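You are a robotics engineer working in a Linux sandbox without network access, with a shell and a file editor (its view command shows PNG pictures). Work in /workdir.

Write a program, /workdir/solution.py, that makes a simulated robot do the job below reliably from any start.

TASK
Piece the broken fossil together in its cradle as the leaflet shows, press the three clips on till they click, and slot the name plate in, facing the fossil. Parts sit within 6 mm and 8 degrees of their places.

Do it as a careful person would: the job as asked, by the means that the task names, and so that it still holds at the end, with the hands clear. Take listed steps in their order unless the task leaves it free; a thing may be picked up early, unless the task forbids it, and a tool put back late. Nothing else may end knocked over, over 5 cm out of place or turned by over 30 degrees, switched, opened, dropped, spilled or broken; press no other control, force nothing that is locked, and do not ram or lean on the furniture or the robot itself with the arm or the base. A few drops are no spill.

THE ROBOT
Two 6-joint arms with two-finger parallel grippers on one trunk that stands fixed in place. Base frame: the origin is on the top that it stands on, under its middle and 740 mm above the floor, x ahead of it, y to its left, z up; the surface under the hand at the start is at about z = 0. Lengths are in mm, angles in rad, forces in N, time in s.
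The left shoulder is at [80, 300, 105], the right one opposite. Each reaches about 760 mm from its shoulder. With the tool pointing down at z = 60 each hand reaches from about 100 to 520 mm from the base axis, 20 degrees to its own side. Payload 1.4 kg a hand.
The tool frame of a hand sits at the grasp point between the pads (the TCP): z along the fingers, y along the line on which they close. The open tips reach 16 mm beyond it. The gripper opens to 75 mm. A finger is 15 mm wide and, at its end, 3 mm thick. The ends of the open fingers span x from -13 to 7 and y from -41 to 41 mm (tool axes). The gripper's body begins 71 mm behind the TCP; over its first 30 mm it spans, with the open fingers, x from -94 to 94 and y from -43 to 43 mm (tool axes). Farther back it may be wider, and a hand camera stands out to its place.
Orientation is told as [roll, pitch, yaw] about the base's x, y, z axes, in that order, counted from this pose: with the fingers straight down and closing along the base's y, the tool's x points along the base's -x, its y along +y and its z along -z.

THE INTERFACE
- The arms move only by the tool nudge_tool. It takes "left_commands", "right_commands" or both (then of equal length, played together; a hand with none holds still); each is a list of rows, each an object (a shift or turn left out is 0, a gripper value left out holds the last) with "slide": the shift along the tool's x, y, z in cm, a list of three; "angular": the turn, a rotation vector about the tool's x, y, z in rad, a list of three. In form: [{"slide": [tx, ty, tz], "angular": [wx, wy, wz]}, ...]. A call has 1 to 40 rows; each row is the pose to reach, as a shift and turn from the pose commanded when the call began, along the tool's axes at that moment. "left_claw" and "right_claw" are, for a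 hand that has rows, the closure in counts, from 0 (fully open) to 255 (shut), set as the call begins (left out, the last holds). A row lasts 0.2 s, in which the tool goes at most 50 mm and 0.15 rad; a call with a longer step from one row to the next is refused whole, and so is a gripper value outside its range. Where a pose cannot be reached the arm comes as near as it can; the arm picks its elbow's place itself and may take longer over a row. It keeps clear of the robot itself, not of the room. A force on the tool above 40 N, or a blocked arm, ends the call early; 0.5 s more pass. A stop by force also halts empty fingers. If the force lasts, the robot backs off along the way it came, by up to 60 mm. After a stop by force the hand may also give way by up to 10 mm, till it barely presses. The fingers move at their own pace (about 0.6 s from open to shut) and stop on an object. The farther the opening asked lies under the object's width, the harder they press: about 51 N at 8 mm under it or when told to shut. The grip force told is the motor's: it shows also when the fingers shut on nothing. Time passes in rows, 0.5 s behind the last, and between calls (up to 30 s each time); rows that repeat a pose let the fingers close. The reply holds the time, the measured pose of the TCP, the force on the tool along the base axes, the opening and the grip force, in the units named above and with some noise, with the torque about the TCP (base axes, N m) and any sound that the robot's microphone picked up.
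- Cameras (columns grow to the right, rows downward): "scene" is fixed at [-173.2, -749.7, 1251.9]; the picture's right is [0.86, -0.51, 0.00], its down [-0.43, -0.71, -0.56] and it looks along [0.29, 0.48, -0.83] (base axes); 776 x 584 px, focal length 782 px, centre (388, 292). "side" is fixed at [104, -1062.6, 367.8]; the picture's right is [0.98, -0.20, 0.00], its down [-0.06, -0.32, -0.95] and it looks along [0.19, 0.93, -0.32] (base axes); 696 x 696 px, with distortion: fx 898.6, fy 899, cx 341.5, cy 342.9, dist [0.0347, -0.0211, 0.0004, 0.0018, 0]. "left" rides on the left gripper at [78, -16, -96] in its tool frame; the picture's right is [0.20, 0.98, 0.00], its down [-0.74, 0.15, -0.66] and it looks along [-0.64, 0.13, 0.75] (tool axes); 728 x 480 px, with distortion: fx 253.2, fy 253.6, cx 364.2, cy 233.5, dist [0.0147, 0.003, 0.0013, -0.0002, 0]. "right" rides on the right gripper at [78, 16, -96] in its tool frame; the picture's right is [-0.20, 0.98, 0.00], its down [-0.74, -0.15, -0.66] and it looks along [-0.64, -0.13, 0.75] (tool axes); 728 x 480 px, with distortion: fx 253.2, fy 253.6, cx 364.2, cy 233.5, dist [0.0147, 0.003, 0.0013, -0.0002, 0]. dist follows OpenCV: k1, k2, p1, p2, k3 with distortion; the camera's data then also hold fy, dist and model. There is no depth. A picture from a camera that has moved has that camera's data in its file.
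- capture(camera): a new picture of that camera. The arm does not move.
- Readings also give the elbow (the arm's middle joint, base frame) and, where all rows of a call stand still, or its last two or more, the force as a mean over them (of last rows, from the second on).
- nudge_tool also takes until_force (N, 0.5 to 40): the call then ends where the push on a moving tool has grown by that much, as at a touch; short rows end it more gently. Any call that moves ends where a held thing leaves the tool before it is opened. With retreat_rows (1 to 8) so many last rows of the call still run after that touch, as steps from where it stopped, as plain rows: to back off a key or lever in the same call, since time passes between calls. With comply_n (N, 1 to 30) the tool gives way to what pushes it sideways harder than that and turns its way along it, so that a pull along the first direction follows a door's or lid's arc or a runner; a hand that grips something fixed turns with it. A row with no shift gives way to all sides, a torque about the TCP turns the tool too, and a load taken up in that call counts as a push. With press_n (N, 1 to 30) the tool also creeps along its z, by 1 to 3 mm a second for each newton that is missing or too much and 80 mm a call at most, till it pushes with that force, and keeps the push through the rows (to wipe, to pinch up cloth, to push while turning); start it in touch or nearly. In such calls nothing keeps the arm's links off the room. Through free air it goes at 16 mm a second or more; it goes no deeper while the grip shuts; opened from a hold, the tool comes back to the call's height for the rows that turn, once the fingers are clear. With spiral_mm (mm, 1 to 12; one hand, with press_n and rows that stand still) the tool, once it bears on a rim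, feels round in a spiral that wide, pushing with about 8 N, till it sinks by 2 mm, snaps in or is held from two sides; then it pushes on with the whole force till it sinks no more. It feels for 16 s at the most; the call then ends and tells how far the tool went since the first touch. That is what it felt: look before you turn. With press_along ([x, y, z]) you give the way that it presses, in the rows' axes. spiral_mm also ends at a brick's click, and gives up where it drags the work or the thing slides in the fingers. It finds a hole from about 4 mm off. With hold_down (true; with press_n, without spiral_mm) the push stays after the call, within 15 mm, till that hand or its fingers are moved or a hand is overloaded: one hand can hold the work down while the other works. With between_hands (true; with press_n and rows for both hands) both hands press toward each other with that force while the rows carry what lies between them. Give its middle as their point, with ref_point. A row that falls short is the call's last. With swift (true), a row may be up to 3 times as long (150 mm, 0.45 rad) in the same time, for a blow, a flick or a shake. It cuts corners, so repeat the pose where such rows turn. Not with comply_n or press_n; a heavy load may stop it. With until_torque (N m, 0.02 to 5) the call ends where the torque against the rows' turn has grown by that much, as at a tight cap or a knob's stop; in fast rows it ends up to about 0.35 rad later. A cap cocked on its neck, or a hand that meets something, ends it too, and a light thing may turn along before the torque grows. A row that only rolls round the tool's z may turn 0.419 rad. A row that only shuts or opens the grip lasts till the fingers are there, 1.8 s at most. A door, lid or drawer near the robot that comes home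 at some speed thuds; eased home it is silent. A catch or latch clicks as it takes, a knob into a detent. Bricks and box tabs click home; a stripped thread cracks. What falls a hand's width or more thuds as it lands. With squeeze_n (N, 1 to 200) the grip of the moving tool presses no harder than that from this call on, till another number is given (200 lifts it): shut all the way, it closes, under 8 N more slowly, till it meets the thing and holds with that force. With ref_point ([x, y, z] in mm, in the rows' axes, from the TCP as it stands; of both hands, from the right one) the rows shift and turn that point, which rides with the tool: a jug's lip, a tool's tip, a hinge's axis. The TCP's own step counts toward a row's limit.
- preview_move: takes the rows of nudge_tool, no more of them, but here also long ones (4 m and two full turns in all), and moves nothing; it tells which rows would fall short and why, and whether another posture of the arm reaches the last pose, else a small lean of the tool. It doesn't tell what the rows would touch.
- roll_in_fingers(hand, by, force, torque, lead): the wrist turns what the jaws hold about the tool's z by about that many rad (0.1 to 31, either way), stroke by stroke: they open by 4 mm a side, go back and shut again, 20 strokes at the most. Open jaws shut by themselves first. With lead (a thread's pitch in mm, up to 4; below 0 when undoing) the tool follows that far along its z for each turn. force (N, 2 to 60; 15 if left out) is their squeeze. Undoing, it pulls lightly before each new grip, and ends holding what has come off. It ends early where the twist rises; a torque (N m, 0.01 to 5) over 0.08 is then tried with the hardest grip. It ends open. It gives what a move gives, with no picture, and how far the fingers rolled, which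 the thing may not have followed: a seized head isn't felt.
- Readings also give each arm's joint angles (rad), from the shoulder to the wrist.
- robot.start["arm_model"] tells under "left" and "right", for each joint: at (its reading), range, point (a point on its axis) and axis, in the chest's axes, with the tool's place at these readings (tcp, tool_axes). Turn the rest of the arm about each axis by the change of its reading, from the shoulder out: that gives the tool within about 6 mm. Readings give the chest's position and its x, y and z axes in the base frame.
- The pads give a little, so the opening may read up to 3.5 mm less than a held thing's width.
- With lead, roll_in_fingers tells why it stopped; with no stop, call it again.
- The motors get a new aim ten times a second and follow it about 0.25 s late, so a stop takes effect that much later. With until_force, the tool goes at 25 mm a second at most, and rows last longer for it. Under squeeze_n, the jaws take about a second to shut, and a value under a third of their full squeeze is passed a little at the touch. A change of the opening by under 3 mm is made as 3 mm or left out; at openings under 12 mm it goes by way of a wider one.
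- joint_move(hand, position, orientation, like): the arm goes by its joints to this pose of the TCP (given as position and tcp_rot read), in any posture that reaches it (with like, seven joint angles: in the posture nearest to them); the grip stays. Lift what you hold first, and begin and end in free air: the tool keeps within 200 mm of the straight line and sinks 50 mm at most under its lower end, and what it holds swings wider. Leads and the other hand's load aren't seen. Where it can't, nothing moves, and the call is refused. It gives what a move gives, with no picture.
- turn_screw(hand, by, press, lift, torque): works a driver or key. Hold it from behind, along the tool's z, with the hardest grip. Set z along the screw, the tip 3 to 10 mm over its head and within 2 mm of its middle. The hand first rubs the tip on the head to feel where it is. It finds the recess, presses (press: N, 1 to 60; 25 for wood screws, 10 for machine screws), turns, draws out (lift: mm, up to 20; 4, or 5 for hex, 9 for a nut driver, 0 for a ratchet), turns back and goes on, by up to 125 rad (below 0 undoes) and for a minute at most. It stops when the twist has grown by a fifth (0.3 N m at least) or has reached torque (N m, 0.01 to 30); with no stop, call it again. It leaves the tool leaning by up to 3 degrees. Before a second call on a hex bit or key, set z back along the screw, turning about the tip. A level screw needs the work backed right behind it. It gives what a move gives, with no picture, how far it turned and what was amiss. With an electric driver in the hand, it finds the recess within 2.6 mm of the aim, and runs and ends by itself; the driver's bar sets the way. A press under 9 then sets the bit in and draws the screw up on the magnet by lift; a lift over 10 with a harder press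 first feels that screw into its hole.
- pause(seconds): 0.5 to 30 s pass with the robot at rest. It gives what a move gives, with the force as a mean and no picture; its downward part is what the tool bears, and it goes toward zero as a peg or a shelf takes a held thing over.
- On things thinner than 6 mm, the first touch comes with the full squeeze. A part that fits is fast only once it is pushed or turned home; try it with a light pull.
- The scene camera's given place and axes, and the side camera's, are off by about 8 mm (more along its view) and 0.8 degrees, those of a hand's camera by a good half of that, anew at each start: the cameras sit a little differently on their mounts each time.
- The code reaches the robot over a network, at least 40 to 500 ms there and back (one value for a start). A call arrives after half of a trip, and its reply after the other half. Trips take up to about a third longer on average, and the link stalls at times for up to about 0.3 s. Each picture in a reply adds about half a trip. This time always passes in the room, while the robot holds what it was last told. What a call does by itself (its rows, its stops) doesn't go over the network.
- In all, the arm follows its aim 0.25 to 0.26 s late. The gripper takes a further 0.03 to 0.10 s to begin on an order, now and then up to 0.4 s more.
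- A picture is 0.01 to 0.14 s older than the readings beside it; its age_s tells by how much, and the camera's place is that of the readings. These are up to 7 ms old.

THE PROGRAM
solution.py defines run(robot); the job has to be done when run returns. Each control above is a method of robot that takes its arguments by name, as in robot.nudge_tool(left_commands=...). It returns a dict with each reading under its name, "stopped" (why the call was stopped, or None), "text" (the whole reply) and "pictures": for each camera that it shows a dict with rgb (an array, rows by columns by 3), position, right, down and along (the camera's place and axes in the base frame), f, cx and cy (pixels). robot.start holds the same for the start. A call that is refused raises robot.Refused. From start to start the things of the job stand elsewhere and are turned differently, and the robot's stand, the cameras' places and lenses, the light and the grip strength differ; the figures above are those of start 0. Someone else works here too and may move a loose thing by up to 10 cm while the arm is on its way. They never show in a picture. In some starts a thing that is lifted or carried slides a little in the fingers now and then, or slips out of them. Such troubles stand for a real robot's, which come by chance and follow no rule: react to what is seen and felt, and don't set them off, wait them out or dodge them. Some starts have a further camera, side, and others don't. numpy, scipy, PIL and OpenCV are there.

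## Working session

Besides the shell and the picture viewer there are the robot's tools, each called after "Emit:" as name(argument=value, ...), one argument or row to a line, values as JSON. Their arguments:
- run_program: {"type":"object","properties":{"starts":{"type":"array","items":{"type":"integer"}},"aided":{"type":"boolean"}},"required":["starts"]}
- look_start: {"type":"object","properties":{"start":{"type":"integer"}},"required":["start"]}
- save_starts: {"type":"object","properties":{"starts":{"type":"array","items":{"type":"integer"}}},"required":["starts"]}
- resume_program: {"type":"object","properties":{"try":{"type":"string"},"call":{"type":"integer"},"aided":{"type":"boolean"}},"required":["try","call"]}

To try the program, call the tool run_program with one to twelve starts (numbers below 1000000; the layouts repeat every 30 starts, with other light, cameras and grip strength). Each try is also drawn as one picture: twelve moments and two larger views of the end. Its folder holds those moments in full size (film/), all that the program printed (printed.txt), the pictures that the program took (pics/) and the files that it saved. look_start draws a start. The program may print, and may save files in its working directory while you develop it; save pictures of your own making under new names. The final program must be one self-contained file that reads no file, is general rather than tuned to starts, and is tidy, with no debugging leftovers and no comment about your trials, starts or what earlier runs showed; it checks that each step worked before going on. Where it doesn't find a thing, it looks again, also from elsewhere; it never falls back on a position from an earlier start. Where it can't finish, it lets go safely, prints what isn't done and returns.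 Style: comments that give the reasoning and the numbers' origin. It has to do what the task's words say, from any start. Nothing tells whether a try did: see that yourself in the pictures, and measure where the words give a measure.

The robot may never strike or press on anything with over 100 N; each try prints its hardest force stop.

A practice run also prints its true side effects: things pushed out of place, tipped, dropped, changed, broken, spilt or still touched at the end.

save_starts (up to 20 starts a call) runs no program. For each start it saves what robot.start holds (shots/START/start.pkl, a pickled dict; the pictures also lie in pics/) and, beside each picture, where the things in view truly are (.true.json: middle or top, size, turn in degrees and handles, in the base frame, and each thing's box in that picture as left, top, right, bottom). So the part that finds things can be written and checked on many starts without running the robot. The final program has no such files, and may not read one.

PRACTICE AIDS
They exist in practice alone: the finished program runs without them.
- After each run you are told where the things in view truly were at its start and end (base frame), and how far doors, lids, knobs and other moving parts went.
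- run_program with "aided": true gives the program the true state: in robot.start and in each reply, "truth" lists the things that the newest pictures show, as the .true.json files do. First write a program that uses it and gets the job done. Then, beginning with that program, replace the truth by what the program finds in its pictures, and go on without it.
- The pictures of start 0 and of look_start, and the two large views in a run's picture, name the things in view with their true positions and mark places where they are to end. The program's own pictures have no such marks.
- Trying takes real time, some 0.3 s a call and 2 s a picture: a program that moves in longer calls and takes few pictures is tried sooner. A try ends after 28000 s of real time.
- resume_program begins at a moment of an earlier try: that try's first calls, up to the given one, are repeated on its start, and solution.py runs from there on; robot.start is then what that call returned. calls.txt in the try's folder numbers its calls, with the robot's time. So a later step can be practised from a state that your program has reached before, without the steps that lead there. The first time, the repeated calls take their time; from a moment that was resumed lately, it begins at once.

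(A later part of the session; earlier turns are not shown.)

```bash
cd /workdir && cat src/e_scene.py
```

```text
def ramp(v, low, high):
    return np.clip((v - low) / (high - low), 0, 1)


PATTERN_STEP, PATTERN_YAWS = 1.3, np.radians(np.arange(0, 360, 10))


def top_patterns():
    """The pieces' tops as seen from above at each yaw: masks, and patterns of length 1 and mean 0."""
    x, y = np.meshgrid(*[np.arange(-62, 63) / 3 * PATTERN_STEP] * 2)
    masks, patterns = [], []
    for k, yaw in itertools.product(range(9), PATTERN_YAWS):
        u, v = x * math.cos(yaw) + y * math.sin(yaw), y * math.cos(yaw) - x * math.sin(yaw)
        w = half_width(u + PIECE_X[k])
        f = abs(v / w)
        bowed = u + PIECE_X[k] - 0.5 * w * f * f
        arc = np.array(SEPTA)[np.searchsorted(np.add(SEPTA[1:], SEPTA[:-1]) / 2, bowed)]
        white = (abs(bowed - arc) < 0.06 * w) | (f > BORDER) | (f > CENTRE_LINES[1]) & (f < CENTRE_LINES[0])
        on = (f < 1) & (u - v * CUTS[k] > -PIECE_LENGTH[k] / 2) & (u - v * CUTS[k + 1] < PIECE_LENGTH[k] / 2)
        pattern = cv2.GaussianBlur(np.where(f > BEVEL, 0.45, np.where(white, 1, 0.62)), (0, 0), 2.2)[2::3, 2::3]
        on = on[2::3, 2::3]
        masks.append(on.ravel())
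        patterns.append(unit((on * (pattern - pattern[on].mean())).ravel()))
    return np.array(masks, np.float32).T, np.array(patterns, np.float32).T


PATTERN_MASKS, PATTERNS = top_patterns()
# A fit's quality: a thing in view gives 0.5 to 0.9, a bare background under 0.25. Between the fingers
# or under them, their shadows take some of it away.
SEEN, SHADED, ABSENT = 0.45, 0.34, 0.28
TABLE_X, TABLE_Y = (70, 560), (-680, 680)  # where the hands can reach things
ASLANT = [turn(0.4 * rz(a)[:, 0]) for a in np.arange(6) * np.pi / 3]  # a piece that leans on a board's edge
Sighting = collections.namedtuple("Sighting", "score part middle T S fit view")


def rests(shape):
    """The turns in which a part can lie on level ground: a clip on its legs, back or side, a piece on any face."""
    downs = ([-UP, UP, (1, 0, 0)] if shape is CLIP else [-UP, (0, 1, 0), (0, -1, 0)] if shape is PLATE
             else [-UP, UP, *shape.normals[[0, 1, 2, 12]]])
    levels = unit(np.cross(downs, np.ones(3)))
    return [np.array([level, np.cross(level, down), np.negative(down)]) for level, down in zip(levels, downs)]


def laid(shape, R):
    """The pose with the turn R in which a shape lies on the ground, its middle over the origin."""
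    return pose(R, -np.r_[(R @ shape.centre)[:2], (shape.corners @ R[2]).min()])


class Scene:
    """The things of the job, and how pictures find and follow them."""

    def __init__(self, start):
        kalman = self.kalman = Filter()
        self.arms = [Arm(name, start, kalman) for name in SIDES]
        self.fingers = Thing(kalman, "fingers", "fingers", None)
        self.cradle = Thing(kalman, "cradle", "cradle", CRADLE)
        self.boards = [Thing(kalman, "board", "board", BOARD) for _ in range(2)]
        self.stand = Thing(kalman, "stand", "stand", STAND)
        self.pieces = [Thing(kalman, f"piece {9 - k} from the wide end", "piece", PIECES[k]) for k in range(9)]
        self.clips = [Thing(kalman, f"clip {k + 1}", "clip", CLIP) for k in range(3)]
        self.plate = Thing(kalman, "name plate", "plate", PLATE)
        self.parts = self.pieces + self.clips + [self.plate]
        self.tints = {arm: [] for arm in self.arms}
        self.update(start)

    def found(self):
        return [t for t in [self.cradle, *self.boards, self.stand, *self.parts]
                if t.T is not None and not (isinstance(t.parent, Thing) and t.parent.T is None)]

    def loose(self, kind):
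        """The parts of a kind that are neither home nor in a hand, found or not."""
        return [t for t in self.parts if t.kind == kind and not t.done and not isinstance(t.parent, Arm)]

    def held(self, arm):
        return next((t for t in self.parts if t.parent is arm), None)

    def forget(self, ground):
        """A board or the cradle is lost, with what sits loosely in it."""
        for rider in [self.stand, *self.parts]:
            if rider.parent is ground and not rider.done:
                rider.lose()
        ground.lose()

    def forget_all(self):
        """A wrong match can spoil what is known of the arms, and with it all else. What is home or held stays so."""
        for part in self.loose("piece") + self.loose("clip") + self.loose("plate"):
            part.lose()
        for ground in [self.cradle, *self.boards]:
            self.forget(ground)
        for arm in self.arms:
            arm.forget()
            if self.held(arm):
                self.held(arm).loosen(spread(0.02, 2))

    def update(self, reply):
        self.readings = {arm: arm.reading(reply) for arm in self.arms}
        self.recall(self.readings)

    def recall(self, readings):
        for arm in self.arms:
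            arm.take(*readings[arm])

    def replay(self, views):
        """Goes through views with the arms as they stood in each."""
        for view in views:
            self.recall(view.readings)
            yield view
        self.recall(self.readings)

    def floor(self, points):
        """The height of the table, a board, the cradle or a rim under each of the points."""
        flat = np.atleast_2d(points) * [1, 1, 0]
        height = np.zeros(len(flat))
        for thing, top in [(self.cradle, DECK)] + [(board, BOARD_FLOOR) for board in self.boards]:
            if thing.T is not None:
                beyond = (abs(apply(inv(thing.T), flat)) - thing.shape.high)[:, :2].max(1)
                height[beyond < 0] = top + 3
                height[beyond < -5] = top
        return height

    def resting(self, part, T, yaw, sideways):
        """Sets a pose down on what lies under it. Gives the pose and its covariance: on level ground only
        yaw and sideways shift are in doubt, on a rim or the cradle also tilt and height."""
        corners = apply(T, part.shape.corners)
        lowest = corners[:, 2].min()
        feet = np.vstack([corners[corners[:, 2] < lowest + 12] + (x, y, 0) for x in (-3, 3) for y in (-3, 3)])
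        heights, middle = self.floor(feet), feet.mean(0)
        level = np.ptp(heights) == 0 and heights[0] < DECK and abs(T[2, :3]).max() > 0.999
        height = (heights.min() + np.median(heights)) / 2
        if part.kind != "piece":  # it is long enough to bridge a step, and slopes with it
            spans = (feet - middle)[:, :2]
            dx, dy = np.linalg.solve(spans.T @ spans + 100 * len(feet) * np.eye(2), spans.T @ heights)
            T, height = pose(turn((dy, -dx, 0)), middle) @ shift(*-middle) @ T, heights.mean()
        S = spread((0.004, 0.004, yaw), (sideways, sideways, 0.25)) if level else spread(max(yaw, 0.1), max(sideways, 4))
        turned = adjoint(pose(T[:3, :3].T))
        return shift(0, 0, height - lowest) @ T, turned @ S @ turned.T

    # Following things whose poses are roughly known

    def in_camera(self, view, thing):
        """A thing's expected pose in the camera's frame, its covariance, and its change with the state."""
        (C, by_camera), (T, by_thing) = view.arm.camera(), thing.placed()
        T = inv(C) @ T
        J = by_thing - adjoint(inv(T)) @ by_camera
        # A thing may look a pixel too large or too small, and so too near or too far. A held one looks
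        # the same in each picture, so its errors do not average out.
        ray = inv(T)[:3, 3] - thing.shape.centre
        pixels = 3 if thing.parent is view.arm and thing is not self.fingers else 1
        ray = np.r_[0, 0, 0, ray] * pixels * np.linalg.norm(ray) / (view.focal[0] * thing.shape.radius)
        return T, J @ self.kalman.P @ J.T + spread(0.001, 0.12) + np.outer(ray, ray), J

    def hands(self, view):
        C = inv(view.arm.camera()[0])
        return [(hand_shape(round(arm.opening), arm.side), C @ arm.where()) for arm in self.arms]

    def around(self, view, but):
        """Everything but one thing, placed in the camera's frame."""
        C = inv(view.arm.camera()[0])
        placed = [(t.shape, C @ t.where()) for t in self.found() if t is not but]
        return placed if but is self.fingers else placed + self.hands(view)

    def fit(self, view, thing, moved=0):
        T, S, _ = self.in_camera(view, thing)
        return Fit(view, thing.shape, T, S + moved, self.around(view, thing))

    def accept(self, view, thing, fit):
        """The Kalman update. The fit has already weighed the picture against the expectation."""
        for _ in range(3):
            T, S, J = self.in_camera(view, thing)
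            gain = np.linalg.solve(S, J @ self.kalman.P).T
            x = change(T, fit.T)
            self.kalman.correct(gain @ x)
            if np.linalg.norm(x[:3]) < 0.02 and np.linalg.norm(x[3:]) < 8:
                break
        P = self.kalman.P - gain @ (S - np.linalg.inv(np.linalg.inv(S) + fit.H)) @ gain.T
        self.kalman.P = (P + P.T) / 2

    def in_sight(self, view, thing, fit):
        """Does enough of a thing's outline show to judge by? That is about its own width in the picture."""
        span = thing.shape.radius * view.focal[0] / np.linalg.norm(apply(fit.T, thing.shape.centre))
        return fit.length >= min(max(80, 2 * span), 400)

    def shows(self, view, thing):
        """True if a view shows a thing where it is expected, False if it should but does not, else None."""
        fit = self.fit(view, thing)
        return bool(fit.quality >= SEEN) if self.in_sight(view, thing, fit) and not ABSENT < fit.quality < SEEN else None

    def follow(self, view, thing, moved=None, enough=SEEN):
        """The same, but the thing is also measured. `moved` is the covariance of a push or slip, which is
        believed only if the picture then fits clearly better."""
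        fit = self.fit(view, thing)
        if not self.in_sight(view, thing, fit):
            return None
        if moved is not None:
            other = self.fit(view, thing, moved)
            if other.quality > max(enough, fit.quality + 0.07) and other.length > 0.7 * fit.length:
                thing.loosen(moved)
                fit = other
        if fit.quality < enough:
            return False if fit.quality < ABSENT else None
        self.accept(view, thing, fit)
        return True

    def see_fingers(self, view):
        """The fingers' outline tells how the camera sits on its mount."""
        self.fingers.shape = finger_shape(view.arm.opening)
        self.fingers.put(np.eye(4), spread(0.003, 0.2), view.arm)
        self.follow(view, self.fingers)
        self.fingers.put(None)

    def calibrate(self, pairs):
        """Follows things through views, given as pairs (view, thing). The fullest and nearest sights come
        first and each helps the next: a fit to a mere corner goes wrong unless the arm is well known by then."""
        ranks = {}
        for view, thing in pairs:
            for _ in self.replay([view]):
                T = inv(view.arm.camera()[0]) @ thing.where()
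                distance = np.linalg.norm(apply(T, thing.shape.centre))
                if distance < 260 + thing.shape.radius:
                    ranks[view, thing] = distance / 1000 - view.inside(view.pixels(apply(T, thing.shape.skin))).mean()
        for view, thing in sorted(ranks, key=ranks.get):
            for _ in self.replay([view]):
                self.follow(view, thing)

    # Finding things

    def bare(self, view, known):
        """The pixels that show neither the hands nor the known things."""
        C = inv(view.arm.camera()[0])
        return ~(view.paint(self.hands(view), 8) | view.paint([(t.shape, C @ t.where()) for t in known], 3))

    def hues(self, view):
        """Pictures of log(red / green) and log(green / blue), less the table's own, which takes out the cast."""
        return -np.diff(np.log(view.image + 4)) - np.median(self.tints[view.arm], 0).astype(np.float32)

    def note_tint(self, view):
        """Nothing large in view is less yellow than the table."""
        hues = -np.diff(np.log(view.image[:200:4, ::4] + 4))[self.bare(view, [])[:200:4, ::4]]
        self.tints[view.arm].append(np.median(hues[hues.sum(1) <= np.percentile(hues.sum(1), 35)], 0))

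    def from_above(self, view, picture, z, xs, ys):
        return view.flatten(picture.astype(np.float32), inv(view.arm.camera()[0]) @ shift(0, 0, z), xs, ys)

    def find_large(self, views, thing, z, features, template, yaws):
        """Slides a top view of the cradle or a board over the pictures, and fits the best matches. Gives the
        view in which it was found, if any."""
        step, matches, tries = 6, [], []
        xs, ys = np.arange(-130, 760, step), np.arange(-800, 800, step)
        x, y = np.meshgrid(*[np.arange(-32, 33) * step] * 2)
        templates = [template(x * math.cos(a) + y * math.sin(a), y * math.cos(a) - x * math.sin(a)).astype(np.float32)
                     for a in yaws]
        others = [t for t in self.found() if t.parent is None and t not in self.parts]
        for view in self.replay(views):
            eye = view.arm.camera()[0][:3, 3]
            near = ys[abs(ys - eye[1]) < 480]
            seen = self.from_above(view, features(self.hues(view)) * self.bare(view, others)[..., None], z, xs, near)
            seen[(xs < TABLE_X[0]) | (xs > TABLE_X[1]) | (np.hypot(xs - eye[0], near[:, None] - eye[1]) > 380)] = 0
            if (seen[..., 0] > 0.5).sum() > 50:
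                scores = np.array([cv2.matchTemplate(seen, t, cv2.TM_CCORR) for t in templates])
                k, row, column = np.unravel_index(scores.argmax(), scores.shape)
                matches.append((scores.max(), view, pose(rz(yaws[k]), (xs[column + 32], near[row + 32], 0))))
        guesses = {view: T for _, view, T in sorted(matches, key=lambda m: -m[0])[:3]
                   if all(np.linalg.norm(T[:3, 3] - other.T[:3, 3]) > 130 for other in others)}
        S = spread((0.001, 0.001, 0.06), (12, 12, 0.2))
        for view in self.replay(guesses):
            # The cradle's colours lie nearly the same when it is turned end for end about its trough.
            for T in [guesses[view]] + [guesses[view] @ pose(rz(np.pi), (0, 2 * TROUGH_Y, 0))] * (thing is self.cradle):
                thing.put(T, S)
                tries.append((self.fit(view, thing), view, T))
        thing.put(None)
        tries = [t for t in tries if t[0].quality > SEEN and t[0].length > 600]
        if not tries:
            return None
        fit, view, T = max(tries, key=lambda t: t[0].quality * t[0].length ** 0.15)
        thing.put(T, S)
        for _ in self.replay([view]):
            self.accept(view, thing, fit)
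        return view

    def find_cradle(self, views):
        def features(hues):
            felt = ramp(hues[..., 0], 0.5, 0.7) * ramp(hues[..., 1], 0.3, 0.15)
            return 2 * np.dstack([ramp(hues.sum(2), 0.45, 0.65) * (1 - felt), felt]) - [1, 0.3]

        def template(x, y):
            body = (abs(x) < 157) & (abs(y) < 65)
            trough = (abs(x) < TROUGH_END) & (abs(y - TROUGH_Y) < half_width(x))
            felt = trough & (x < min([TROUGH_END] + [p.T[0, 3] - 16 for p in self.pieces if p.done]))
< truncated lines 291-293 >
...ns(np.arange(0, 360, 7.5)))

    def find_board(self, views, board):
        def features(hues):
            return np.dstack([2 * ramp(hues.sum(2), 0.06, 0.14) * ramp(hues[..., 0], 0.6, 0.5) - 1] * 2)

        def template(x, y):
            beyond = np.maximum(abs(x) - BOARD_HALF[0], abs(y) - BOARD_HALF[1])
            return np.dstack([1.5 * (beyond < 0) - 0.5 * (beyond < 25)] * 2)

        return self.find_large(views, board, BOARD_FLOOR, features, template, np.radians(np.arange(0, 180, 6)))

    def find_ground(self, views):
        """Finds the cradle and the boards. Seeing them again in the other views tells the arms' errors."""
        found_in = {t: self.find_cradle(views) if t is self.cradle else self.find_board(views, t)
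                    for t in [self.cradle, *self.boards] if t.T is None}
        self.calibrate((view, t) for t, first in found_in.items() for view in views if first not in (None, view))

    def find_plate(self, views):
        """The stand sits in a corner of one board, with the print toward the board's middle."""
        tries, S = [], spread((0.04, 0.005, 0.02), (1, 1, 0.5))
        for view in self.replay(views):
            for board, half_turn in itertools.product([b for b in self.boards if b.T is not None], (0, np.pi)):
                place = pose(rz(half_turn)) @ shift(*STAND_AT)
                self.plate.put(place, S, board)
                eye = apply(inv(self.plate.where()), view.arm.camera()[0][:3, 3])
                if eye[1] < -25 and np.linalg.norm(eye) < 380:
                    tries.append((self.fit(view, self.plate), board, place))
        self.plate.put(None)
        tries = [t for t in tries if t[0].quality > SEEN + 0.05 and t[0].length > 130]
        if tries:
            _, board, place = max(tries, key=lambda t: t[0].quality * t[0].length ** 0.3)
            self.stand.put(place, spread(0.002, 0.2), board)
            self.plate.put(place, S, board)
            self.calibrate((view, self.plate) for view in views)

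    def colour_map(self, view, kind, known):
        """From 1 where a pixel has the colour of that kind of part to -1 where it has not; 0 where it is hidden."""
        hues = self.hues(view)
        if kind == "clip":  # yellower than wood; glare may be anything
            match = np.maximum(ramp(hues[..., 1] - hues[..., 0], 0.14, 0.28), 0.5 * ramp(view.image[..., 1], 215, 235))
            match = cv2.morphologyEx(match, cv2.MORPH_CLOSE, np.ones((5, 5)))
        else:  # darker than the ground about it, once the white lines are rubbed out
            light = view.image.max(2)
            small = cv2.resize(light, None, fx=0.125, fy=0.125, interpolation=cv2.INTER_AREA)
            ground = cv2.blur(cv2.morphologyEx(small, cv2.MORPH_CLOSE, np.ones((15, 15))), (5, 5))
            dark = cv2.erode(light, np.ones((5, 5))) / (1 + cv2.resize(ground, light.shape[::-1]))
            match = ramp(dark, 0.68, 0.52) * ramp(hues[..., 0], 0.35, 0.2)
        return (2 * match - 1) * self.bare(view, known)

    def blobs(self, view, colours):
        """The places where a colour map is densest, at half the height of a part on what lies there."""
        eye, z = view.arm.camera()[0][:3, 3], 20.0
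        xs = np.arange(*TABLE_X, 2.0)
        ys = np.arange(max(TABLE_Y[0], eye[1] - 330), min(TABLE_Y[1], eye[1] + 330), 2.0)
        density = cv2.GaussianBlur(np.maximum(self.from_above(view, colours, z, xs, ys), 0), (0, 0), 5.5)
        rows, columns = np.nonzero((density == cv2.dilate(density, np.ones((19, 19)))) & (density > 0.3))
        rays = [r for r in np.c_[xs[columns], ys[rows], np.full(len(rows), z)] - eye if np.linalg.norm(r) < -1.8 * r[2]]
        return [eye + r * (self.floor(eye + r)[0] + 11 - eye[2]) / r[2] for r in rays]

    def unexplained(self, views, kind):
        """The places where most views show the colour of a kind of part, though nothing is known there."""
        known = [t for t in self.found() if t not in [self.cradle, *self.boards]]
        spots = [spot for view in self.replay(views) for spot in self.blobs(view, self.colour_map(view, kind, known))]
        places = []
        for spot in sorted(spots, key=lambda p: -sum(np.linalg.norm(p - other) < 20 for other in spots)):
            if all(np.linalg.norm(spot - place) > 50 for place in places):
                places.append(spot)
        return places[:4]

    def try_pose(self, view, part, T, S):
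        """Fits a part at a guessed pose, and leaves what is known of it as it was."""
        C, J = view.arm.camera()
        T = inv(C) @ T
        J = adjoint(inv(T)) @ J
        return Fit(view, part.shape, T, S + J @ self.kalman.P @ J.T, self.around(view, part))

    def read_top(self, view, place, tilt):
        """Which piece's top shows near a place? Gives (likeness, piece, pose) for each."""
        C, plane = view.arm.camera()[0], pose(tilt, place) @ shift(0, 0, 9)
        steps = np.arange(-32, 33) * PATTERN_STEP
        grey = cv2.GaussianBlur(view.image.mean(2), (0, 0), 0.6 * view.focal[0] / np.linalg.norm(place - C[:3, 3]))
        top = np.sqrt(view.flatten(grey, inv(C) @ plane, steps, steps))
        patches = np.lib.stride_tricks.sliding_window_view(top - top.mean(), (41, 41)).reshape(625, -1)
        variance = (patches * patches) @ PATTERN_MASKS - (patches @ PATTERN_MASKS) ** 2 / PATTERN_MASKS.sum(0)
        likeness = ((patches @ PATTERNS) / np.sqrt(np.maximum(variance, 1))).reshape(25, 25, 9, -1)
        guesses = []
        for k, piece in enumerate(self.pieces):
            row, column, yaw = np.unravel_index(likeness[:, :, k].argmax(), likeness[:, :, k].shape)
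            T = plane @ pose(rz(PATTERN_YAWS[yaw]), (steps[column + 20], steps[row + 20], -20))
            guesses.append((likeness[:, :, k].max(), piece, T))
        return guesses

    def match_silhouette(self, view, colours, place, part, rest):
        """The pose in a way of resting whose silhouette covers a colour map best: (score, part, pose)."""
        eye, step, best = view.arm.camera()[0][:3, 3], 1.5, []
        seen = self.from_above(view, colours, place[2], *(place[k] + np.arange(-72, 73) * step for k in (0, 1)))
        for yaw in np.radians(np.arange(0, 360, 8)):
            T = shift(*(place - 11 * UP)) @ laid(part.shape, rz(yaw) @ rest)
            silhouette = np.zeros((85, 85), np.uint8)
            for hull in part.shape.hulls:
                rays = apply(T, hull) - eye
                flat = (eye + rays * (place[2] - eye[2]) / rays[:, 2:] - place)[:, :2] / step + 42
                cv2.fillConvexPoly(silhouette, cv2.convexHull((flat * 8).astype(np.int32)), 1, shift=3)
            template = (1.4 * silhouette - 0.4 * cv2.dilate(silhouette, np.ones((7, 7), np.uint8))).astype(np.float32)
            _, score, _, (column, row) = cv2.minMaxLoc(cv2.matchTemplate(seen, template, cv2.TM_CCORR))
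            best.append((score / abs(template).sum(), part, shift((column - 30) * step, (row - 30) * step, 0) @ T))
        return max(best, key=lambda g: g[0])

    def sightings(self, view, kind, known, thorough=False, near=None):
        """The loose parts of a kind that a view may show besides the known things."""
        colours, seen, loose = self.colour_map(view, kind, known), [], self.loose(kind)
        for place in self.blobs(view, colours):
            if near is not None and np.linalg.norm(place - near) > loose[0].shape.radius:
                continue
            if kind == "clip":
                guesses = [self.match_silhouette(view, colours, place, loose[0], rest) for rest in rests(CLIP)]
            else:
                guesses = [g for tilt in [np.eye(3)] + ASLANT * thorough for g in self.read_top(view, place, tilt)
                           if g[1] in loose]
                guesses = sorted(guesses, key=lambda g: -g[0])[:8 if thorough else 4]
                guesses = [g for g in guesses if g[0] > guesses[0][0] - 0.17]
            fitting = {}
            for likeness, part, T in guesses:
                if likeness > 0.28:
                    T, S = self.resting(part, T, 0.08, 2.5)
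                    fit = self.try_pose(view, part, T, S)
                    if fit.quality > SEEN and fit.length > 110:
                        middle = apply(view.arm.camera()[0] @ fit.T, part.shape.centre)
                        sighting = Sighting(likeness + 2 * fit.quality - 1.2, part, middle, T, S, fit, view)
                        fitting[likeness * fit.quality * math.sqrt(fit.length)] = sighting
            # A clip's bar fits in any way of resting; the right one explains more of its outline.
            seen += [fitting[key] for key in sorted(fitting, reverse=True)[:1 if kind == "clip" else None]]
        return seen

    def search(self, views, kind, thorough=False):
        """Looks for the parts of a kind that are not found. All sightings of a spot vote on which part is there."""
        loose, spots = self.loose(kind), []
        missing = [t for t in loose if t.T is None]
        if not missing:
            return
        known = [t for t in self.found() if t not in [self.cradle, *self.boards]]
        for view in self.replay(views):
            for new in self.sightings(view, kind, known, thorough):
                spot = next((s for s in spots if np.linalg.norm(s[0].middle - new.middle) < 20), None)
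                spots.append([new]) if spot is None else spot.append(new)
        votes = np.zeros((len(spots), len(loose)))
        for (i, spot), (j, part) in itertools.product(enumerate(spots), enumerate(loose)):
            votes[i, j] = np.linalg.norm([max(s.score, 0) for s in spot if s.part.shape is part.shape])
        # A spot that looks clearly more like a piece known elsewhere is left alone.
        votes *= (votes > 0.25) & (votes > 0.7 * votes.max(1, initial=0)[:, None]) & [t in missing for t in loose]
        for i, j in sorted(zip(*linear_sum_assignment(-votes)), key=lambda pair: -votes[pair]):
            part = loose[j]
            if votes[i, j] > 0:
                best = max((s for s in spots[i] if s.part.shape is part.shape), key=lambda s: s.score)
                if all(clearance(part.shape, best.T, t.shape, t.where(), 1) > -4 for t in loose if t.T is not None):
                    part.put(best.T, best.S)
                    for view in self.replay([best.view]):
                        self.accept(view, part, best.fit)
                    self.calibrate((view, part) for view in views if view is not best.view)

    def scan(self, view, part, place):
        """Slides a part's silhouette over the ground within 70 mm of a place, in each way of resting and at
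        each yaw. Gives for each rest the poses along whose rim the colour changes most."""
        C, guesses = view.arm.camera()[0], []
        spots = place + np.mgrid[-70:71:2.5, -70:71:2.5, :1].reshape(3, -1).T
        spots[:, 2] = self.floor(spots)
        middle = spots[len(spots) // 2]
        free = self.bare(view, [t for t in self.found() if t not in [self.cradle, *self.boards]])
        picture = np.dstack([np.log(cv2.GaussianBlur(view.image, (0, 0), 1.2) + 10), free])
        picture[round(view.size[1]):] = 0
        for rest in rests(part.shape):
            best = []
            for yaw in np.radians(np.arange(0, 360, 12)):
                T = laid(part.shape, rz(yaw) @ rest)
                outline = Outline(view, part.shape, inv(C) @ shift(*middle) @ T, [])
                rim = np.flatnonzero(outline.outward)
                rim = rim[::1 + len(rim) // 40]
                if len(rim) > 10:
                    uv = view.pixels(outline.points[rim] + ((spots - middle) @ C[:3, :3])[:, None])
                    outer, inner = (cv2.remap(picture, (uv + s * outline.normal[rim] * outline.outward[rim, None])
                                              .astype(np.float32), None, cv2.INTER_LINEAR) for s in (3, -3))
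                    step = np.tanh(1.5 * np.linalg.norm((outer - inner)[..., :3], axis=2))
                    scores = (step * outer[..., 3] * inner[..., 3]) @ outline.weight[rim] / outline.weight[rim].sum()
                    best.append((scores.max(), shift(*spots[scores.argmax()]) @ T))
            guesses += [T for _, T in sorted(best, key=lambda g: -g[0])[:8]]
        return guesses

    def search_fallen(self, views, part, place):
        """Looks near a place for a part that may lie anyhow. Its faces look much alike, so a pose counts
        only if it fits in views from several sides."""
        guesses, S = [], spread(0.04, 2)
        for view in self.replay(views):
            for T in self.scan(view, part, place):
                fit = self.try_pose(view, part, *self.resting(part, T, 0.1, 2.5))
                guesses.append((fit.quality * (fit.length > 90), view.arm.camera()[0] @ fit.T))
        guesses = [T for quality, T in sorted(guesses, key=lambda g: -g[0])[:24] if quality > SHADED]
        fits = [[self.try_pose(view, part, T, S) for T in guesses] for view in self.replay(views)]
        lengths = np.array([[min(fit.length, 120) for fit in row] for row in fits])
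        scores = (lengths * [[fit.quality for fit in row] for row in fits]).sum(0) / np.maximum(lengths.sum(0), 240)
        if guesses and scores.max() > SEEN:
            T = guesses[scores.argmax()]
            # The plate's outline is the same upside down. It is taken to have fallen by the shorter turn.
            if part is self.plate and part.last_seen is not None:
                flipped = T @ pose(ry(np.pi), 2 * PLATE.centre)
                T = min(T, flipped, key=lambda way: np.linalg.norm(change(part.last_seen, way)[:3]))
            part.put(T, S)
            self.calibrate((view, part) for view in views)

    def confirm(self, view, part):
        """Does a close view show this very part where it is expected? No other guess may fit better."""
        fit = self.fit(view, part, spread(0.02, 1))
        if fit.quality < (SHADED if part.kind == "plate" else SEEN):  # from above, the plate shows nearly edge on
            return False
        if part.kind != "plate":
            others = [t for t in self.found() if t not in [part, self.cradle, *self.boards]]
            T, part.T = part.T, None
            rivals = self.sightings(view, part.kind, others, near=apply(view.arm.camera()[0] @ fit.T, part.shape.centre))
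            part.T = T
            corners = apply(fit.T, part.shape.corners)[:, None]
            for rival in rivals:
                apart = np.linalg.norm(corners - apply(rival.fit.T, rival.part.shape.corners), axis=2).min(1).max()
                explains_more = rival.fit.quality * rival.fit.length > fit.quality * fit.length
                if rival.fit.quality > fit.quality + 0.05:
                    if rival.part.shape is not part.shape or apart > 5 and explains_more:
                        return False
        part.loosen(spread(0.02, 1))
        self.accept(view, part, fit)
        return True
```

```bash
cd /workdir && cat src/h_job.py
```

```text
# -------------------------------------------------------------------------------------- the job

# Tool poses (x, y, z, yaw, pitch) of the right hand, mirrored for the left, whose pictures cover the table.
# The wrist turns widely between them, which tells the joints' errors apart.
SURVEY = [(250, -360, 140, 0, 0.1), (320, -360, 150, 0.4, 0), (300, -370, 150, 1.3, 0.4), (270, -350, 150, 2.0, 0.4),
          (360, -90, 120, 0.4, 0), (310, -90, 150, -1.0, 0.2), (320, -50, 150, -1.4, 0.2), (290, -200, 150, -1.6, 0.4)]
LOOKOUTS = [np.array([x, y, 10.0]) for x in (180, 360) for y in range(-560, 461, 170)]
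PUSHED = spread((0.002, 0.002, 0.05), (5, 5, 0.3))  # how a board or the cradle may have been shifted
SETTLED = spread(0.05, 2)  # how a part may move as it is let go
# Where a part is aimed, one hop after another, till it drops into its guide: a sunflower spiral 3 mm wide.
AIMS = [np.zeros(2)] + [0.65 * math.sqrt(k) * rz(2.4 * k - 0.8)[:2, 0] for k in range(22)]
# In their places the pieces keep 1 mm from each other and from the trough's ends, so there are only 10 mm to
# spare. To leave room for the last piece, the others go this far toward the wide end: well within the task's 6 mm.
GAP, CLOSE_UP = 1.0, 2.0
ENTRY = {"piece": TROUGH_DEPTH, "clip": STUD_HEIGHT, "plate": SLOT_DEPTH}  # how deep each kind goes into its guide
SUNK = {"piece": 3, "clip": 5, "plate": 5}  # a part that comes down lower than this over its place has found the guide
IN_GUIDE = spread((0.01, 0.01, 0.02), (1.2, 0.6, 0.3))  # the play that a part has there


class Job:
    def __init__(self, robot):
        scene = self.scene = Scene(robot.start)
        self.planner = Planner(scene)
        self.motion = Motion(robot, scene, self.planner)
        self.first_views = [View(arm, robot.start["pictures"][arm.name], scene.readings) for arm in scene.arms]
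        # The places in the cradle's frame, in the leaflet's order. The pieces lie on 0.3 mm of felt.
        self.places = {scene.pieces[k]: shift(PIECE_X[k], TROUGH_Y, DECK + 0.3) for k in reversed(range(9))}
        self.places.update({clip: shift(x, TROUGH_Y, DECK) for clip, x in zip(scene.clips, STUDS_X)})
        self.places[scene.plate] = shift(0, SLOT_Y, DECK)
        self.setbacks = 0  # how many steps in a row have failed
        self.unplanned = collections.Counter()  # how often no way was found for a part
        self.checked = False  # whether the finished fossil has been looked over

    # Looking

    def look_at(self, place, axis=None, choice=0):
        """A view of a place from above, by an arm that holds something if there is one. None if out of reach."""
        arms = [arm for arm in self.scene.arms if self.scene.held(arm)] or self.scene.arms
        options = self.planner.viewpoints(place, arms, axis)
        if not options:
            return None
        arm, posture = options[min(3 * choice, len(options) - 1)]
        self.motion.go(arm, posture, self.planner.far_edge(place), None if self.scene.held(arm) else 0)
        view = self.motion.look(arm)
        self.follow_ground(view, place)
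        return view

    def find_in(self, views):
        """Looks in the views for all that is not found."""
        scene = self.scene
        scene.find_ground(views)
        if scene.plate.T is None:
            scene.find_plate(views)
        scene.search(views, "piece")
        scene.search(views, "clip")

    def survey(self):
        """Gets to know the arms and the table from scratch."""
        scene, views = self.scene, []
        scene.forget_all()
        for view in scene.replay(self.first_views):
            scene.see_fingers(view)
        for arm, (x, y, z, yaw, pitch) in itertools.product(scene.arms, SURVEY):
            T = pose(rz(-yaw * arm.side) @ ry(pitch) @ DOWN, (x, -y * arm.side, z))
            with contextlib.suppress(Setback):  # what a missed view would have shown is looked for later
                self.motion.go(arm, joint_angles(arm.side, T), opening=0)
            views.append(self.motion.look(arm))
            scene.note_tint(views[-1])
        self.find_in(views)
        scene.search(views, "piece", thorough=True)

    def search_at(self, part, place):
        """Looks at a place from up to three sides, for a part that may have fallen over there."""
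        views, axis = [], None
        for _ in range(3):
            view = self.look_at(place, axis)
            if view is not None:
                views.append(view)
                self.find_in([view])
                axis = rz(np.pi / 3) @ (view.arm.where()[:3, 0] if axis is None else axis)
            if part.T is not None or not views:
                return
        self.scene.search_fallen(views, part, place)
        if part.T is None and part.kind == "piece":
            self.scene.search(views, "piece", thorough=True)

    def find(self, thing):
        """Looks about for a thing: where it was last seen, then ever farther off, then from other sides."""
        scene, views, start = self.scene, [], np.array([300, -450.0, 10])
        if thing.last_seen is not None:
            start = np.r_[apply(thing.last_seen, thing.shape.centre)[:2], 10]
            if thing in scene.parts:
                self.search_at(thing, start)
        for choice in range(2):
            for place in sorted(LOOKOUTS, key=lambda p: np.linalg.norm(p - start)):
                if thing.T is not None:
                    return
                view = self.look_at(place, None, choice)
                if view is not None:
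                    views.append(view)
                    self.find_in([view])
            # Another piece may have been taken for this one: let them all be told apart anew.
            if thing.T is None and thing.kind == "piece":
                for piece in scene.loose("piece"):
                    piece.lose()
                scene.search(views, "piece", thorough=True)
            for place in scene.unexplained(views, thing.kind) if thing in scene.parts else []:
                if thing.T is None:
                    self.search_at(thing, place)
        if thing.T is None:
            raise LookupError(f"the {thing.name} is nowhere to be seen")

    def follow_ground(self, view, place):
        """Measures the cradle and the boards about a place, which also keeps the arm's errors known there."""
        for thing in [self.scene.cradle, *self.scene.boards]:
            if thing.T is not None and thing.shape.distance(apply(inv(thing.T), place[None]), 90) < 90:
                if self.scene.follow(view, thing, PUSHED) is False:
                    self.scene.forget(thing)

    def follow_around(self, view, place, but):
        """Measures all that lies about a place, so that the fingers keep clear of it."""
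        self.follow_ground(view, place)
        for part in self.scene.loose("piece") + self.scene.loose("clip"):
            if part is not but and part.T is not None and np.linalg.norm(part.middle() - place) < 120:
                if self.scene.follow(view, part, SETTLED) is False:
                    part.lose()
        self.find_in([view])

    def see_held(self, view, part):
        """A part can slide and turn between the pads, but only in their plane. False if it clearly does not show."""
        to_part = adjoint(inv(part.T))
        slid = to_part @ spread((0.002, 0.15, 0.002), (5, 0.05, 5)) @ to_part.T
        part.loosen(slid / 400)
        seen = self.scene.follow(view, part, slid, SHADED) or self.scene.follow(view, part, 9 * slid, SHADED)
        return seen is not False

    def follow_held(self, view, part):
        if not self.see_held(view, part):
            raise Setback(f"the {part.name} does not show between the fingers")

    # Handling

    def posture(self, arm, T, height, lean, pivot=None):
        posture = raised(arm, T, height, lean, pivot)
        if posture is None:
            raise Setback("out of reach")
        return posture[0]

    def hover(self, arm, T, lean, opening=None):
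        """Travels to above a tool pose."""
        posture = self.planner.above(arm, T, lean, self.planner.outline(arm))
        if posture is None:
            raise Setback("out of reach")
        self.motion.go(arm, posture[0], self.planner.far_edge(T[:3, 3]), opening)

    def grasp(self, arm, part, grip):
        """Shuts the fingers on a part. The pads centre it and turn its faces parallel to them."""
        self.motion.shut(arm, part)
        if grip.final:
            caught = max(grip.width - 6, 0.2) < arm.opening < grip.width + 4
        else:  # a fallen part may lie otherwise than it seemed; any hold will do that has nothing fixed in it
            pinch = hand_shape(max(0, round(arm.opening) - 4), arm.side)
            caught = (arm.opening > max(min(part.shape.high - part.shape.low) - 6, 0.2)
                      and self.planner.gaps(pinch, shift(0, 0, 4) @ arm.where(), part)[0] > -0.5)
        if not caught:
            self.motion.open(arm, grip.width + PLAYS[1])
            raise Setback(f"the fingers do not close on the {part.name}")
        pads = shift(0, 0, TIP - 4)
        T = inv(arm.where() @ pads) @ part.where()
        T = pose(turn(np.cross(T[:3, :3] @ grip.G[:3, 1], (0, 1, 0)))) @ T
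        T = shift(0, -(T @ grip.G)[1, 3], 0) @ T
        S = spread((0.02, 0.025, 0.02), (1, 0.4, 0.8)) * (1 if grip.final else 4)
        part.put(pads @ T, adjoint(inv(T)) @ S @ adjoint(inv(T)).T, arm)
        part.grip = grip._replace(width=arm.opening + 1.5)

    def release(self, part, parent):
        arm = part.parent
        self.motion.move(arm, [arm.joints], 6)
        part.hand_to(parent)
        self.motion.open(arm, max(part.grip.width + PLAYS[1], 16))
        part.loosen(spread(0.02, 1))

    def pick(self, part, hold):
        scene, arm, grip = self.scene, hold.arm, hold.grip
        self.hover(arm, part.where() @ grip.G, LEAN_TAKING, hold.opening)
        view = self.motion.look(arm)
        scene.see_fingers(view)
        self.follow_around(view, part.middle(), part)
        if part.T is None or not scene.confirm(view, part):
            part.lose()
            self.find_in([view])
            raise Setback(f"the {part.name} is not where it was")
        hold = self.planner.hold(arm, part, part.where(), grip, LEAN_TAKING, PLAYS)
        if hold is None:
            raise Setback(f"no room for the fingers at the {part.name}")
        over = 7 + apply(part.where(), part.shape.corners)[:, 2].max() - self.planner.lowest(arm, part.where() @ grip.G)
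        self.motion.settle(arm, self.posture(arm, part.where() @ grip.G, over, LEAN_TAKING), 15,
                           **self.motion.claw(arm, hold.opening))
        view = self.motion.look(arm)
        self.follow_ground(view, part.middle())
        if part.T is None or not scene.follow(view, part, SETTLED, SHADED):
            raise Setback(f"the {part.name} is not under the fingers")
        self.motion.settle(arm, self.posture(arm, part.where() @ grip.G, 0, LEAN_TAKING + 0.04), 7)
        if part.kind == "plate" and not grip.final:  # it lies flat and is thin: the tips must touch the ground
            self.motion.move(arm, [self.posture(arm, part.where() @ grip.G, -4, LEAN_TAKING + 0.04)], 3)
        self.grasp(arm, part, grip)
        self.motion.rise(arm)
        self.follow_held(self.motion.look(arm), part)

    def set_down(self, part, T):
        """Puts a held part on the ground. Unless it is upright and in plain view, it has to be found again."""
        arm = part.parent
        self.hover(arm, T @ inv(part.T), 0.04)
        view = self.motion.look(arm)
        self.see_held(view, part)
        self.follow_around(view, T[:3, 3], part)
        if min(self.planner.gaps(part.shape, shift(0, 0, 4) @ T, part)) < 1:
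            self.planner.blocked.append(T[:3, 3])
            raise Setback("the place for setting down is not free")
        self.motion.settle(arm, self.posture(arm, T @ inv(part.T), 8, 0.04, T[:3, 3]), 15)
        view = self.motion.look(arm)
        known = self.see_held(view, part) and T[2, 2] > 0.999
        self.follow_ground(view, T[:3, 3])
        self.lower(part, T)
        if known:
            part.put(*self.scene.resting(part, pose(T[:3, :3], part.T[:3, 3]), 0.05, 2))
        else:
            part.lose()

    def lower(self, part, T):
        """Brings a part down till the ground bears it, and lets go."""
        arm = part.parent
        self.motion.move(arm, [self.posture(arm, T @ inv(part.T), -3, 0.04, T[:3, 3])], 4)
        self.release(part, None)
        self.motion.rise(arm)

    def put_aside(self, part):
        step = self.planner.next_step(part, [])
        if step is None:
            raise LookupError(f"there is no room to set down the {part.name}")
        self.set_down(part, step.T)

    def pass_over(self, part, step):
        scene, motion, giver, (taker, grip) = self.scene, self.motion, part.parent, step.taker[:2]
        motion.go(giver, self.posture(giver, step.T @ inv(part.T), 0, 0.1))
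        self.follow_held(motion.look(giver), part)
        motion.travel(taker, self.posture(taker, part.where() @ grip.G @ shift(0, 0, -50), 0, 0.1),
                      opening=grip.width + PLAYS[0])
        leaving = taker
        try:
            for back in (18, 0):
                if not scene.follow(motion.look(taker), part, SETTLED, SHADED):
                    raise Setback(f"the other hand does not see the {part.name}")
                motion.settle(taker, self.posture(taker, part.where() @ grip.G @ shift(0, 0, -back), 0, 0.04), 8)
            opening = part.grip.width + PLAYS[0]
            self.grasp(taker, part, grip)
            leaving = giver
            motion.open(giver, opening)
        finally:
            motion.move(leaving, [self.posture(leaving, leaving.where() @ shift(0, 0, -50), 0, 0.2)], 12)
        self.follow_held(motion.look(taker), part)

    # Putting the parts in

    def offset(self, part, place):
        """The part's turn and shift from a place in the cradle. A clip is the same either way round."""
        T = inv(self.scene.cradle.T) @ part.where()
        return change(place @ pose(rz(np.pi * (part.kind == "clip" and T[0, 0] * place[0, 0] < 0))), T)

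    def is_home(self, part):
        """Down in its guide (a part on a rim is 5 mm up or more), and within the task's 6 mm and 8 degrees."""
        x = self.offset(part, self.places[part])
        return np.linalg.norm(x[:3]) < 0.11 and np.linalg.norm(x[3:5]) < 5.5 and x[5] < 2.8

    def watch(self, part):
        """Measures the cradle from the hand that holds a part, and checks the pieces next to that part's place.
        The part itself is measured only from high up: lower down, its guide's edges would be taken for its own."""
        scene, view = self.scene, self.motion.look(part.parent)
        if self.offset(part, self.places[part])[5] > 35:
            self.follow_held(view, part)
        if not scene.follow(view, scene.cradle, PUSHED):
            scene.forget(scene.cradle)
            raise Setback("the cradle is not where it was")
        for piece in scene.pieces:
            if piece.done and part.kind == "piece" and abs(self.places[piece] - self.places[part]).max() < 40:
                if scene.shows(view, piece) is False:
                    piece.done = False
                    raise Setback(f"the {piece.name} does not show in its place")

    def free_span(self, piece):
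        """How far from its place a piece can go along the trough: toward the narrow end, and the wide one."""
        k, pieces, span = self.scene.pieces.index(piece), self.scene.pieces, []
        for j in (k - 1, k + 1):
            if j in (-1, 9):
                span.append((j - k) * GAP)
            else:
                span.append(pieces[j].T[0, 3] - PIECE_X[j] + (j - k) * GAP if pieces[j].done else (j - k) * 10)
        return span

    def aim(self, part, place, height, aside=(0, 0)):
        """The posture that holds a part over a place in the cradle."""
        T = self.scene.cradle.T @ place @ shift(*aside, 0)
        return self.posture(part.parent, T @ inv(part.T), height, LEAN_PLACING[part.kind], T[:3, 3])

    def enter(self, part, place, fasten=None):
        """Gets a part into its guide. The arm is too soft to drag it over the rim, so it hops, till the
        part sinks and `fasten` confirms by feel or sound that it is in."""
        entry, trim = ENTRY[part.kind], np.zeros(2)
        for k, aim in enumerate(AIMS):
            lift = max(self.offset(part, place)[5], entry) + 5 if k else entry + 4
            self.motion.move(part.parent, [self.aim(part, place, h, aim + trim) for h in (lift, lift, -2, -2)], 4)
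            if k % 4 == 1 or self.offset(part, place)[5] < SUNK[part.kind]:
                self.watch(part)
            x = self.offset(part, place)
            if x[5] < SUNK[part.kind] and (fasten is None or fasten(part, place)):
                return
            if part.kind == "clip" and not SUNK["clip"] <= x[5] < entry + 2.5:
                self.mend_depth(part, entry + 0.5 - x[5])
            trim += 0.5 * np.clip(aim - x[3:5], -2, 2)
        raise Setback(f"the {part.name} does not go in")

    def mend_depth(self, clip, rise):
        """A clip that does not snap stands on its studs, whatever height the pictures gave. What one camera
        tells poorly is distance, so the error is mended along the line of sight."""
        sight = clip.middle() - clip.parent.camera()[0][:3, 3]
        clip.T = inv(clip.parent.where()) @ shift(*sight * rise / sight[2]) @ clip.where()

    def approach(self, part, place, height):
        self.motion.settle(part.parent, self.aim(part, place, height), 10)
        self.watch(part)
        if self.offset(part, place)[5] > height + 4:
            raise Setback(f"something is in the {part.name}'s way")

    def lay_in(self, piece, place):
        """A piece goes down 4 mm short of its wider neighbour, and is then slid up to it."""
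        k = self.scene.pieces.index(piece)
        for height in (27, TROUGH_DEPTH + 4):  # over the other pieces, then over the rim
            low, high = self.free_span(piece)
            along = max(high - 4, (low + high) / 2) if k else high - 4
            self.approach(piece, place @ shift(along, 0, 0), height)
        along = max(along, min(low + 2.5, high))
        self.enter(piece, place @ shift(along, 0, 0))
        # Friction holds the soft arm back, so its aim moves on by what is missing.
        aim = goal = min(CLOSE_UP, (9 - k) * GAP) if k else along
        for _ in range(6):
            if self.offset(piece, place)[3] < goal - 0.5:
                self.motion.move(piece.parent, [self.aim(piece, place, 1, (aim, 0))], 3, shake=True)
                aim += min(goal - self.offset(piece, place)[3], 3)
        self.motion.move(piece.parent, [self.aim(piece, place, -1, self.offset(piece, place)[3:5])], 3)

    def seat(self, plate, place):
        """Pushes the plate toward each end of the slot with 3 N, which also lets a corner drop that hangs on an
        end. In the slot, play and the arm's give let it go some 5 mm; outside, it would go over twice as far."""
        posture, along, stops = self.aim(plate, place, 0), self.scene.cradle.T[:3, 0], []
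        for force in (3 * along - 2 * UP, -3 * along - 2 * UP, -3 * UP):
            self.motion.press(plate.parent, posture, apply(self.scene.cradle.T, place[:3, 3]), force)
            stops.append(self.offset(plate, place)[3])
        return stops[0] - stops[1] < 8.5

    def press_on(self, clip, place):
        """A clip takes 5 to 25 N. The push grows till it is heard to snap."""
        arm, motion = clip.parent, self.motion
        posture, motion.clicked = self.aim(clip, place, 0), False
        try:
            for force in (10, 18, 26, 33):
                motion.press(arm, posture, apply(arm.tool_at(posture), (0, 0, 12)), -force * UP, 10)
                if motion.clicked:
                    break
        finally:
            motion.move(arm, [posture], 15)
        return motion.clicked

    def insert(self, part, goal):
        scene, motion, arm = self.scene, self.motion, part.parent
        place = inv(scene.cradle.T) @ goal
        self.hover(arm, goal @ inv(part.T), LEAN_PLACING[part.kind])
        self.watch(part)
        if part.kind == "piece":
            self.lay_in(part, place)
            place = place @ shift(self.offset(part, place)[3], 0, 0)
        else:
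            for height in (12, 4):
                self.approach(part, place, ENTRY[part.kind] + height)
            self.enter(part, place, self.press_on if part.kind == "clip" else self.seat)
        self.release(part, scene.cradle)
        part.put(place, IN_GUIDE, scene.cradle)
        part.done = part.kind == "clip"  # the click tells more than a picture could
        motion.rise(arm)
        if part.kind == "piece":
            view = motion.look(arm)
            self.follow_ground(view, part.middle())
            part.done = part.T is not None and bool(scene.shows(view, part)) and self.is_home(part)

    def inspect(self, parts):
        """Looks at parts in the cradle from across the trough, which shows best how they lie. Only those that
        do not show as expected are measured anew, as the lines on neighbouring pieces can mislead a free fit.
        Those that are not home count as loose again."""
        scene, doubts = self.scene, {part: [] for part in parts}
        for choice, part in itertools.product(range(2), parts):
            view = self.look_at(part.middle(), scene.cradle.T[:3, 1], choice) if part in doubts else None
            if scene.cradle.T is None:
                raise Setback("the cradle is not where it was")
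            for other in list(doubts if view is not None else []):
                if np.linalg.norm(other.middle() - part.middle()) < 80:
                    doubts.pop(other) if scene.shows(view, other) else doubts[other].append(view)
        for part in parts:
            seen = [scene.follow(view, part, 4 * SETTLED) for view in scene.replay(doubts.get(part, []))]
            if False in seen and not any(seen):
                part.lose()
            else:
                part.done = self.is_home(part)
                part.hand_to(scene.cradle if part.done else None)

    # The whole

    def carry_on(self, part):
        """Picks a part up or brings it on by one step. Each step is planned from what is known now."""
        goal = self.scene.cradle.T @ self.places[part]
        step = self.planner.next_step(part, [goal] + [goal @ pose(rz(np.pi))] * (part.kind == "clip"))
        if step is None:
            self.unplanned[part] += 1
            if self.unplanned[part] > 2 or isinstance(part.parent, Arm):
                raise LookupError(f"no arm can bring the {part.name} to its place")
            part.lose()
            raise Setback(f"no grip fits the {part.name} as it was seen")
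        lying_at = None if isinstance(part.parent, Arm) else part.where()[:3, 3]
        try:
            if lying_at is not None:
                self.pick(part, step.hold)
            elif step.kind == "home":
                self.insert(part, step.T)
            else:
                self.planner.shun(part, step.hold)
                self.set_down(part, step.T) if step.kind == "down" else self.pass_over(part, step)
        except Setback:
            self.planner.shun(part, step.hold, lying_at)
            raise

    def advance(self, part):
        """Does the next thing that the first unfinished part calls for."""
        scene = self.scene
        held = next(filter(None, map(scene.held, scene.arms)), None)
        if scene.cradle.T is None:
            self.find(scene.cradle)
        elif part.kind != "clip" and part.parent is scene.cradle:
            self.inspect([part])
        elif held is not None and (held is not part or self.setbacks > 2):
            self.put_aside(held)
        elif part.T is None:
            self.find(part)
        elif part.kind != "clip" and held is None and self.is_home(part):
            self.inspect([part])
        elif part.kind != "piece" and not self.checked:  # once the clips are on, no piece can be mended
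            self.inspect(scene.pieces[::-1])
            self.checked = all(piece.done for piece in scene.pieces)
        else:
            self.carry_on(part)

    def work(self):
        steps, failed = collections.Counter(), collections.Counter()
        self.survey()
        while not all(part.done for part in self.places):
            part = next(part for part in self.places if not part.done)
            steps[part] += 1
            if steps[part] > 45:  # a part takes 2 to 4 steps, and about 7 more after a fall
                raise LookupError(f"the {part.name} could not be put in")
            try:
                self.advance(part)
                self.setbacks = 0
            except (Setback, np.linalg.LinAlgError) as setback:
                print(f"Trying again: {setback}.")
                self.setbacks += 1
                failed[part] += 1
                if failed[part] % 6 == 0:
                    self.survey()

    def wind_up(self, arm):
        """Sets down what a hand still holds, at a free place or else where it is, and draws the hand back."""
        for attempt in range(4):
            with contextlib.suppress(Setback, LookupError):
                part = self.scene.held(arm)
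                if part is not None and attempt < 2:
                    self.put_aside(part)
                elif part is not None:
                    self.lower(part, self.scene.resting(part, part.where(), 0, 0)[0])
                return self.motion.park(arm)

    def run(self):
        try:
            self.work()
        except LookupError as trouble:
            print(f"Stopping: {trouble}.")
        for arm in sorted(self.scene.arms, key=lambda a: self.scene.held(a) is None):
            self.wind_up(arm)
        left = [part.name for part in self.places if not part.done]
        print("Not done: " + ", ".join(left) if left else "The fossil is mounted.")


def run(robot):
    Job(robot).run()
```

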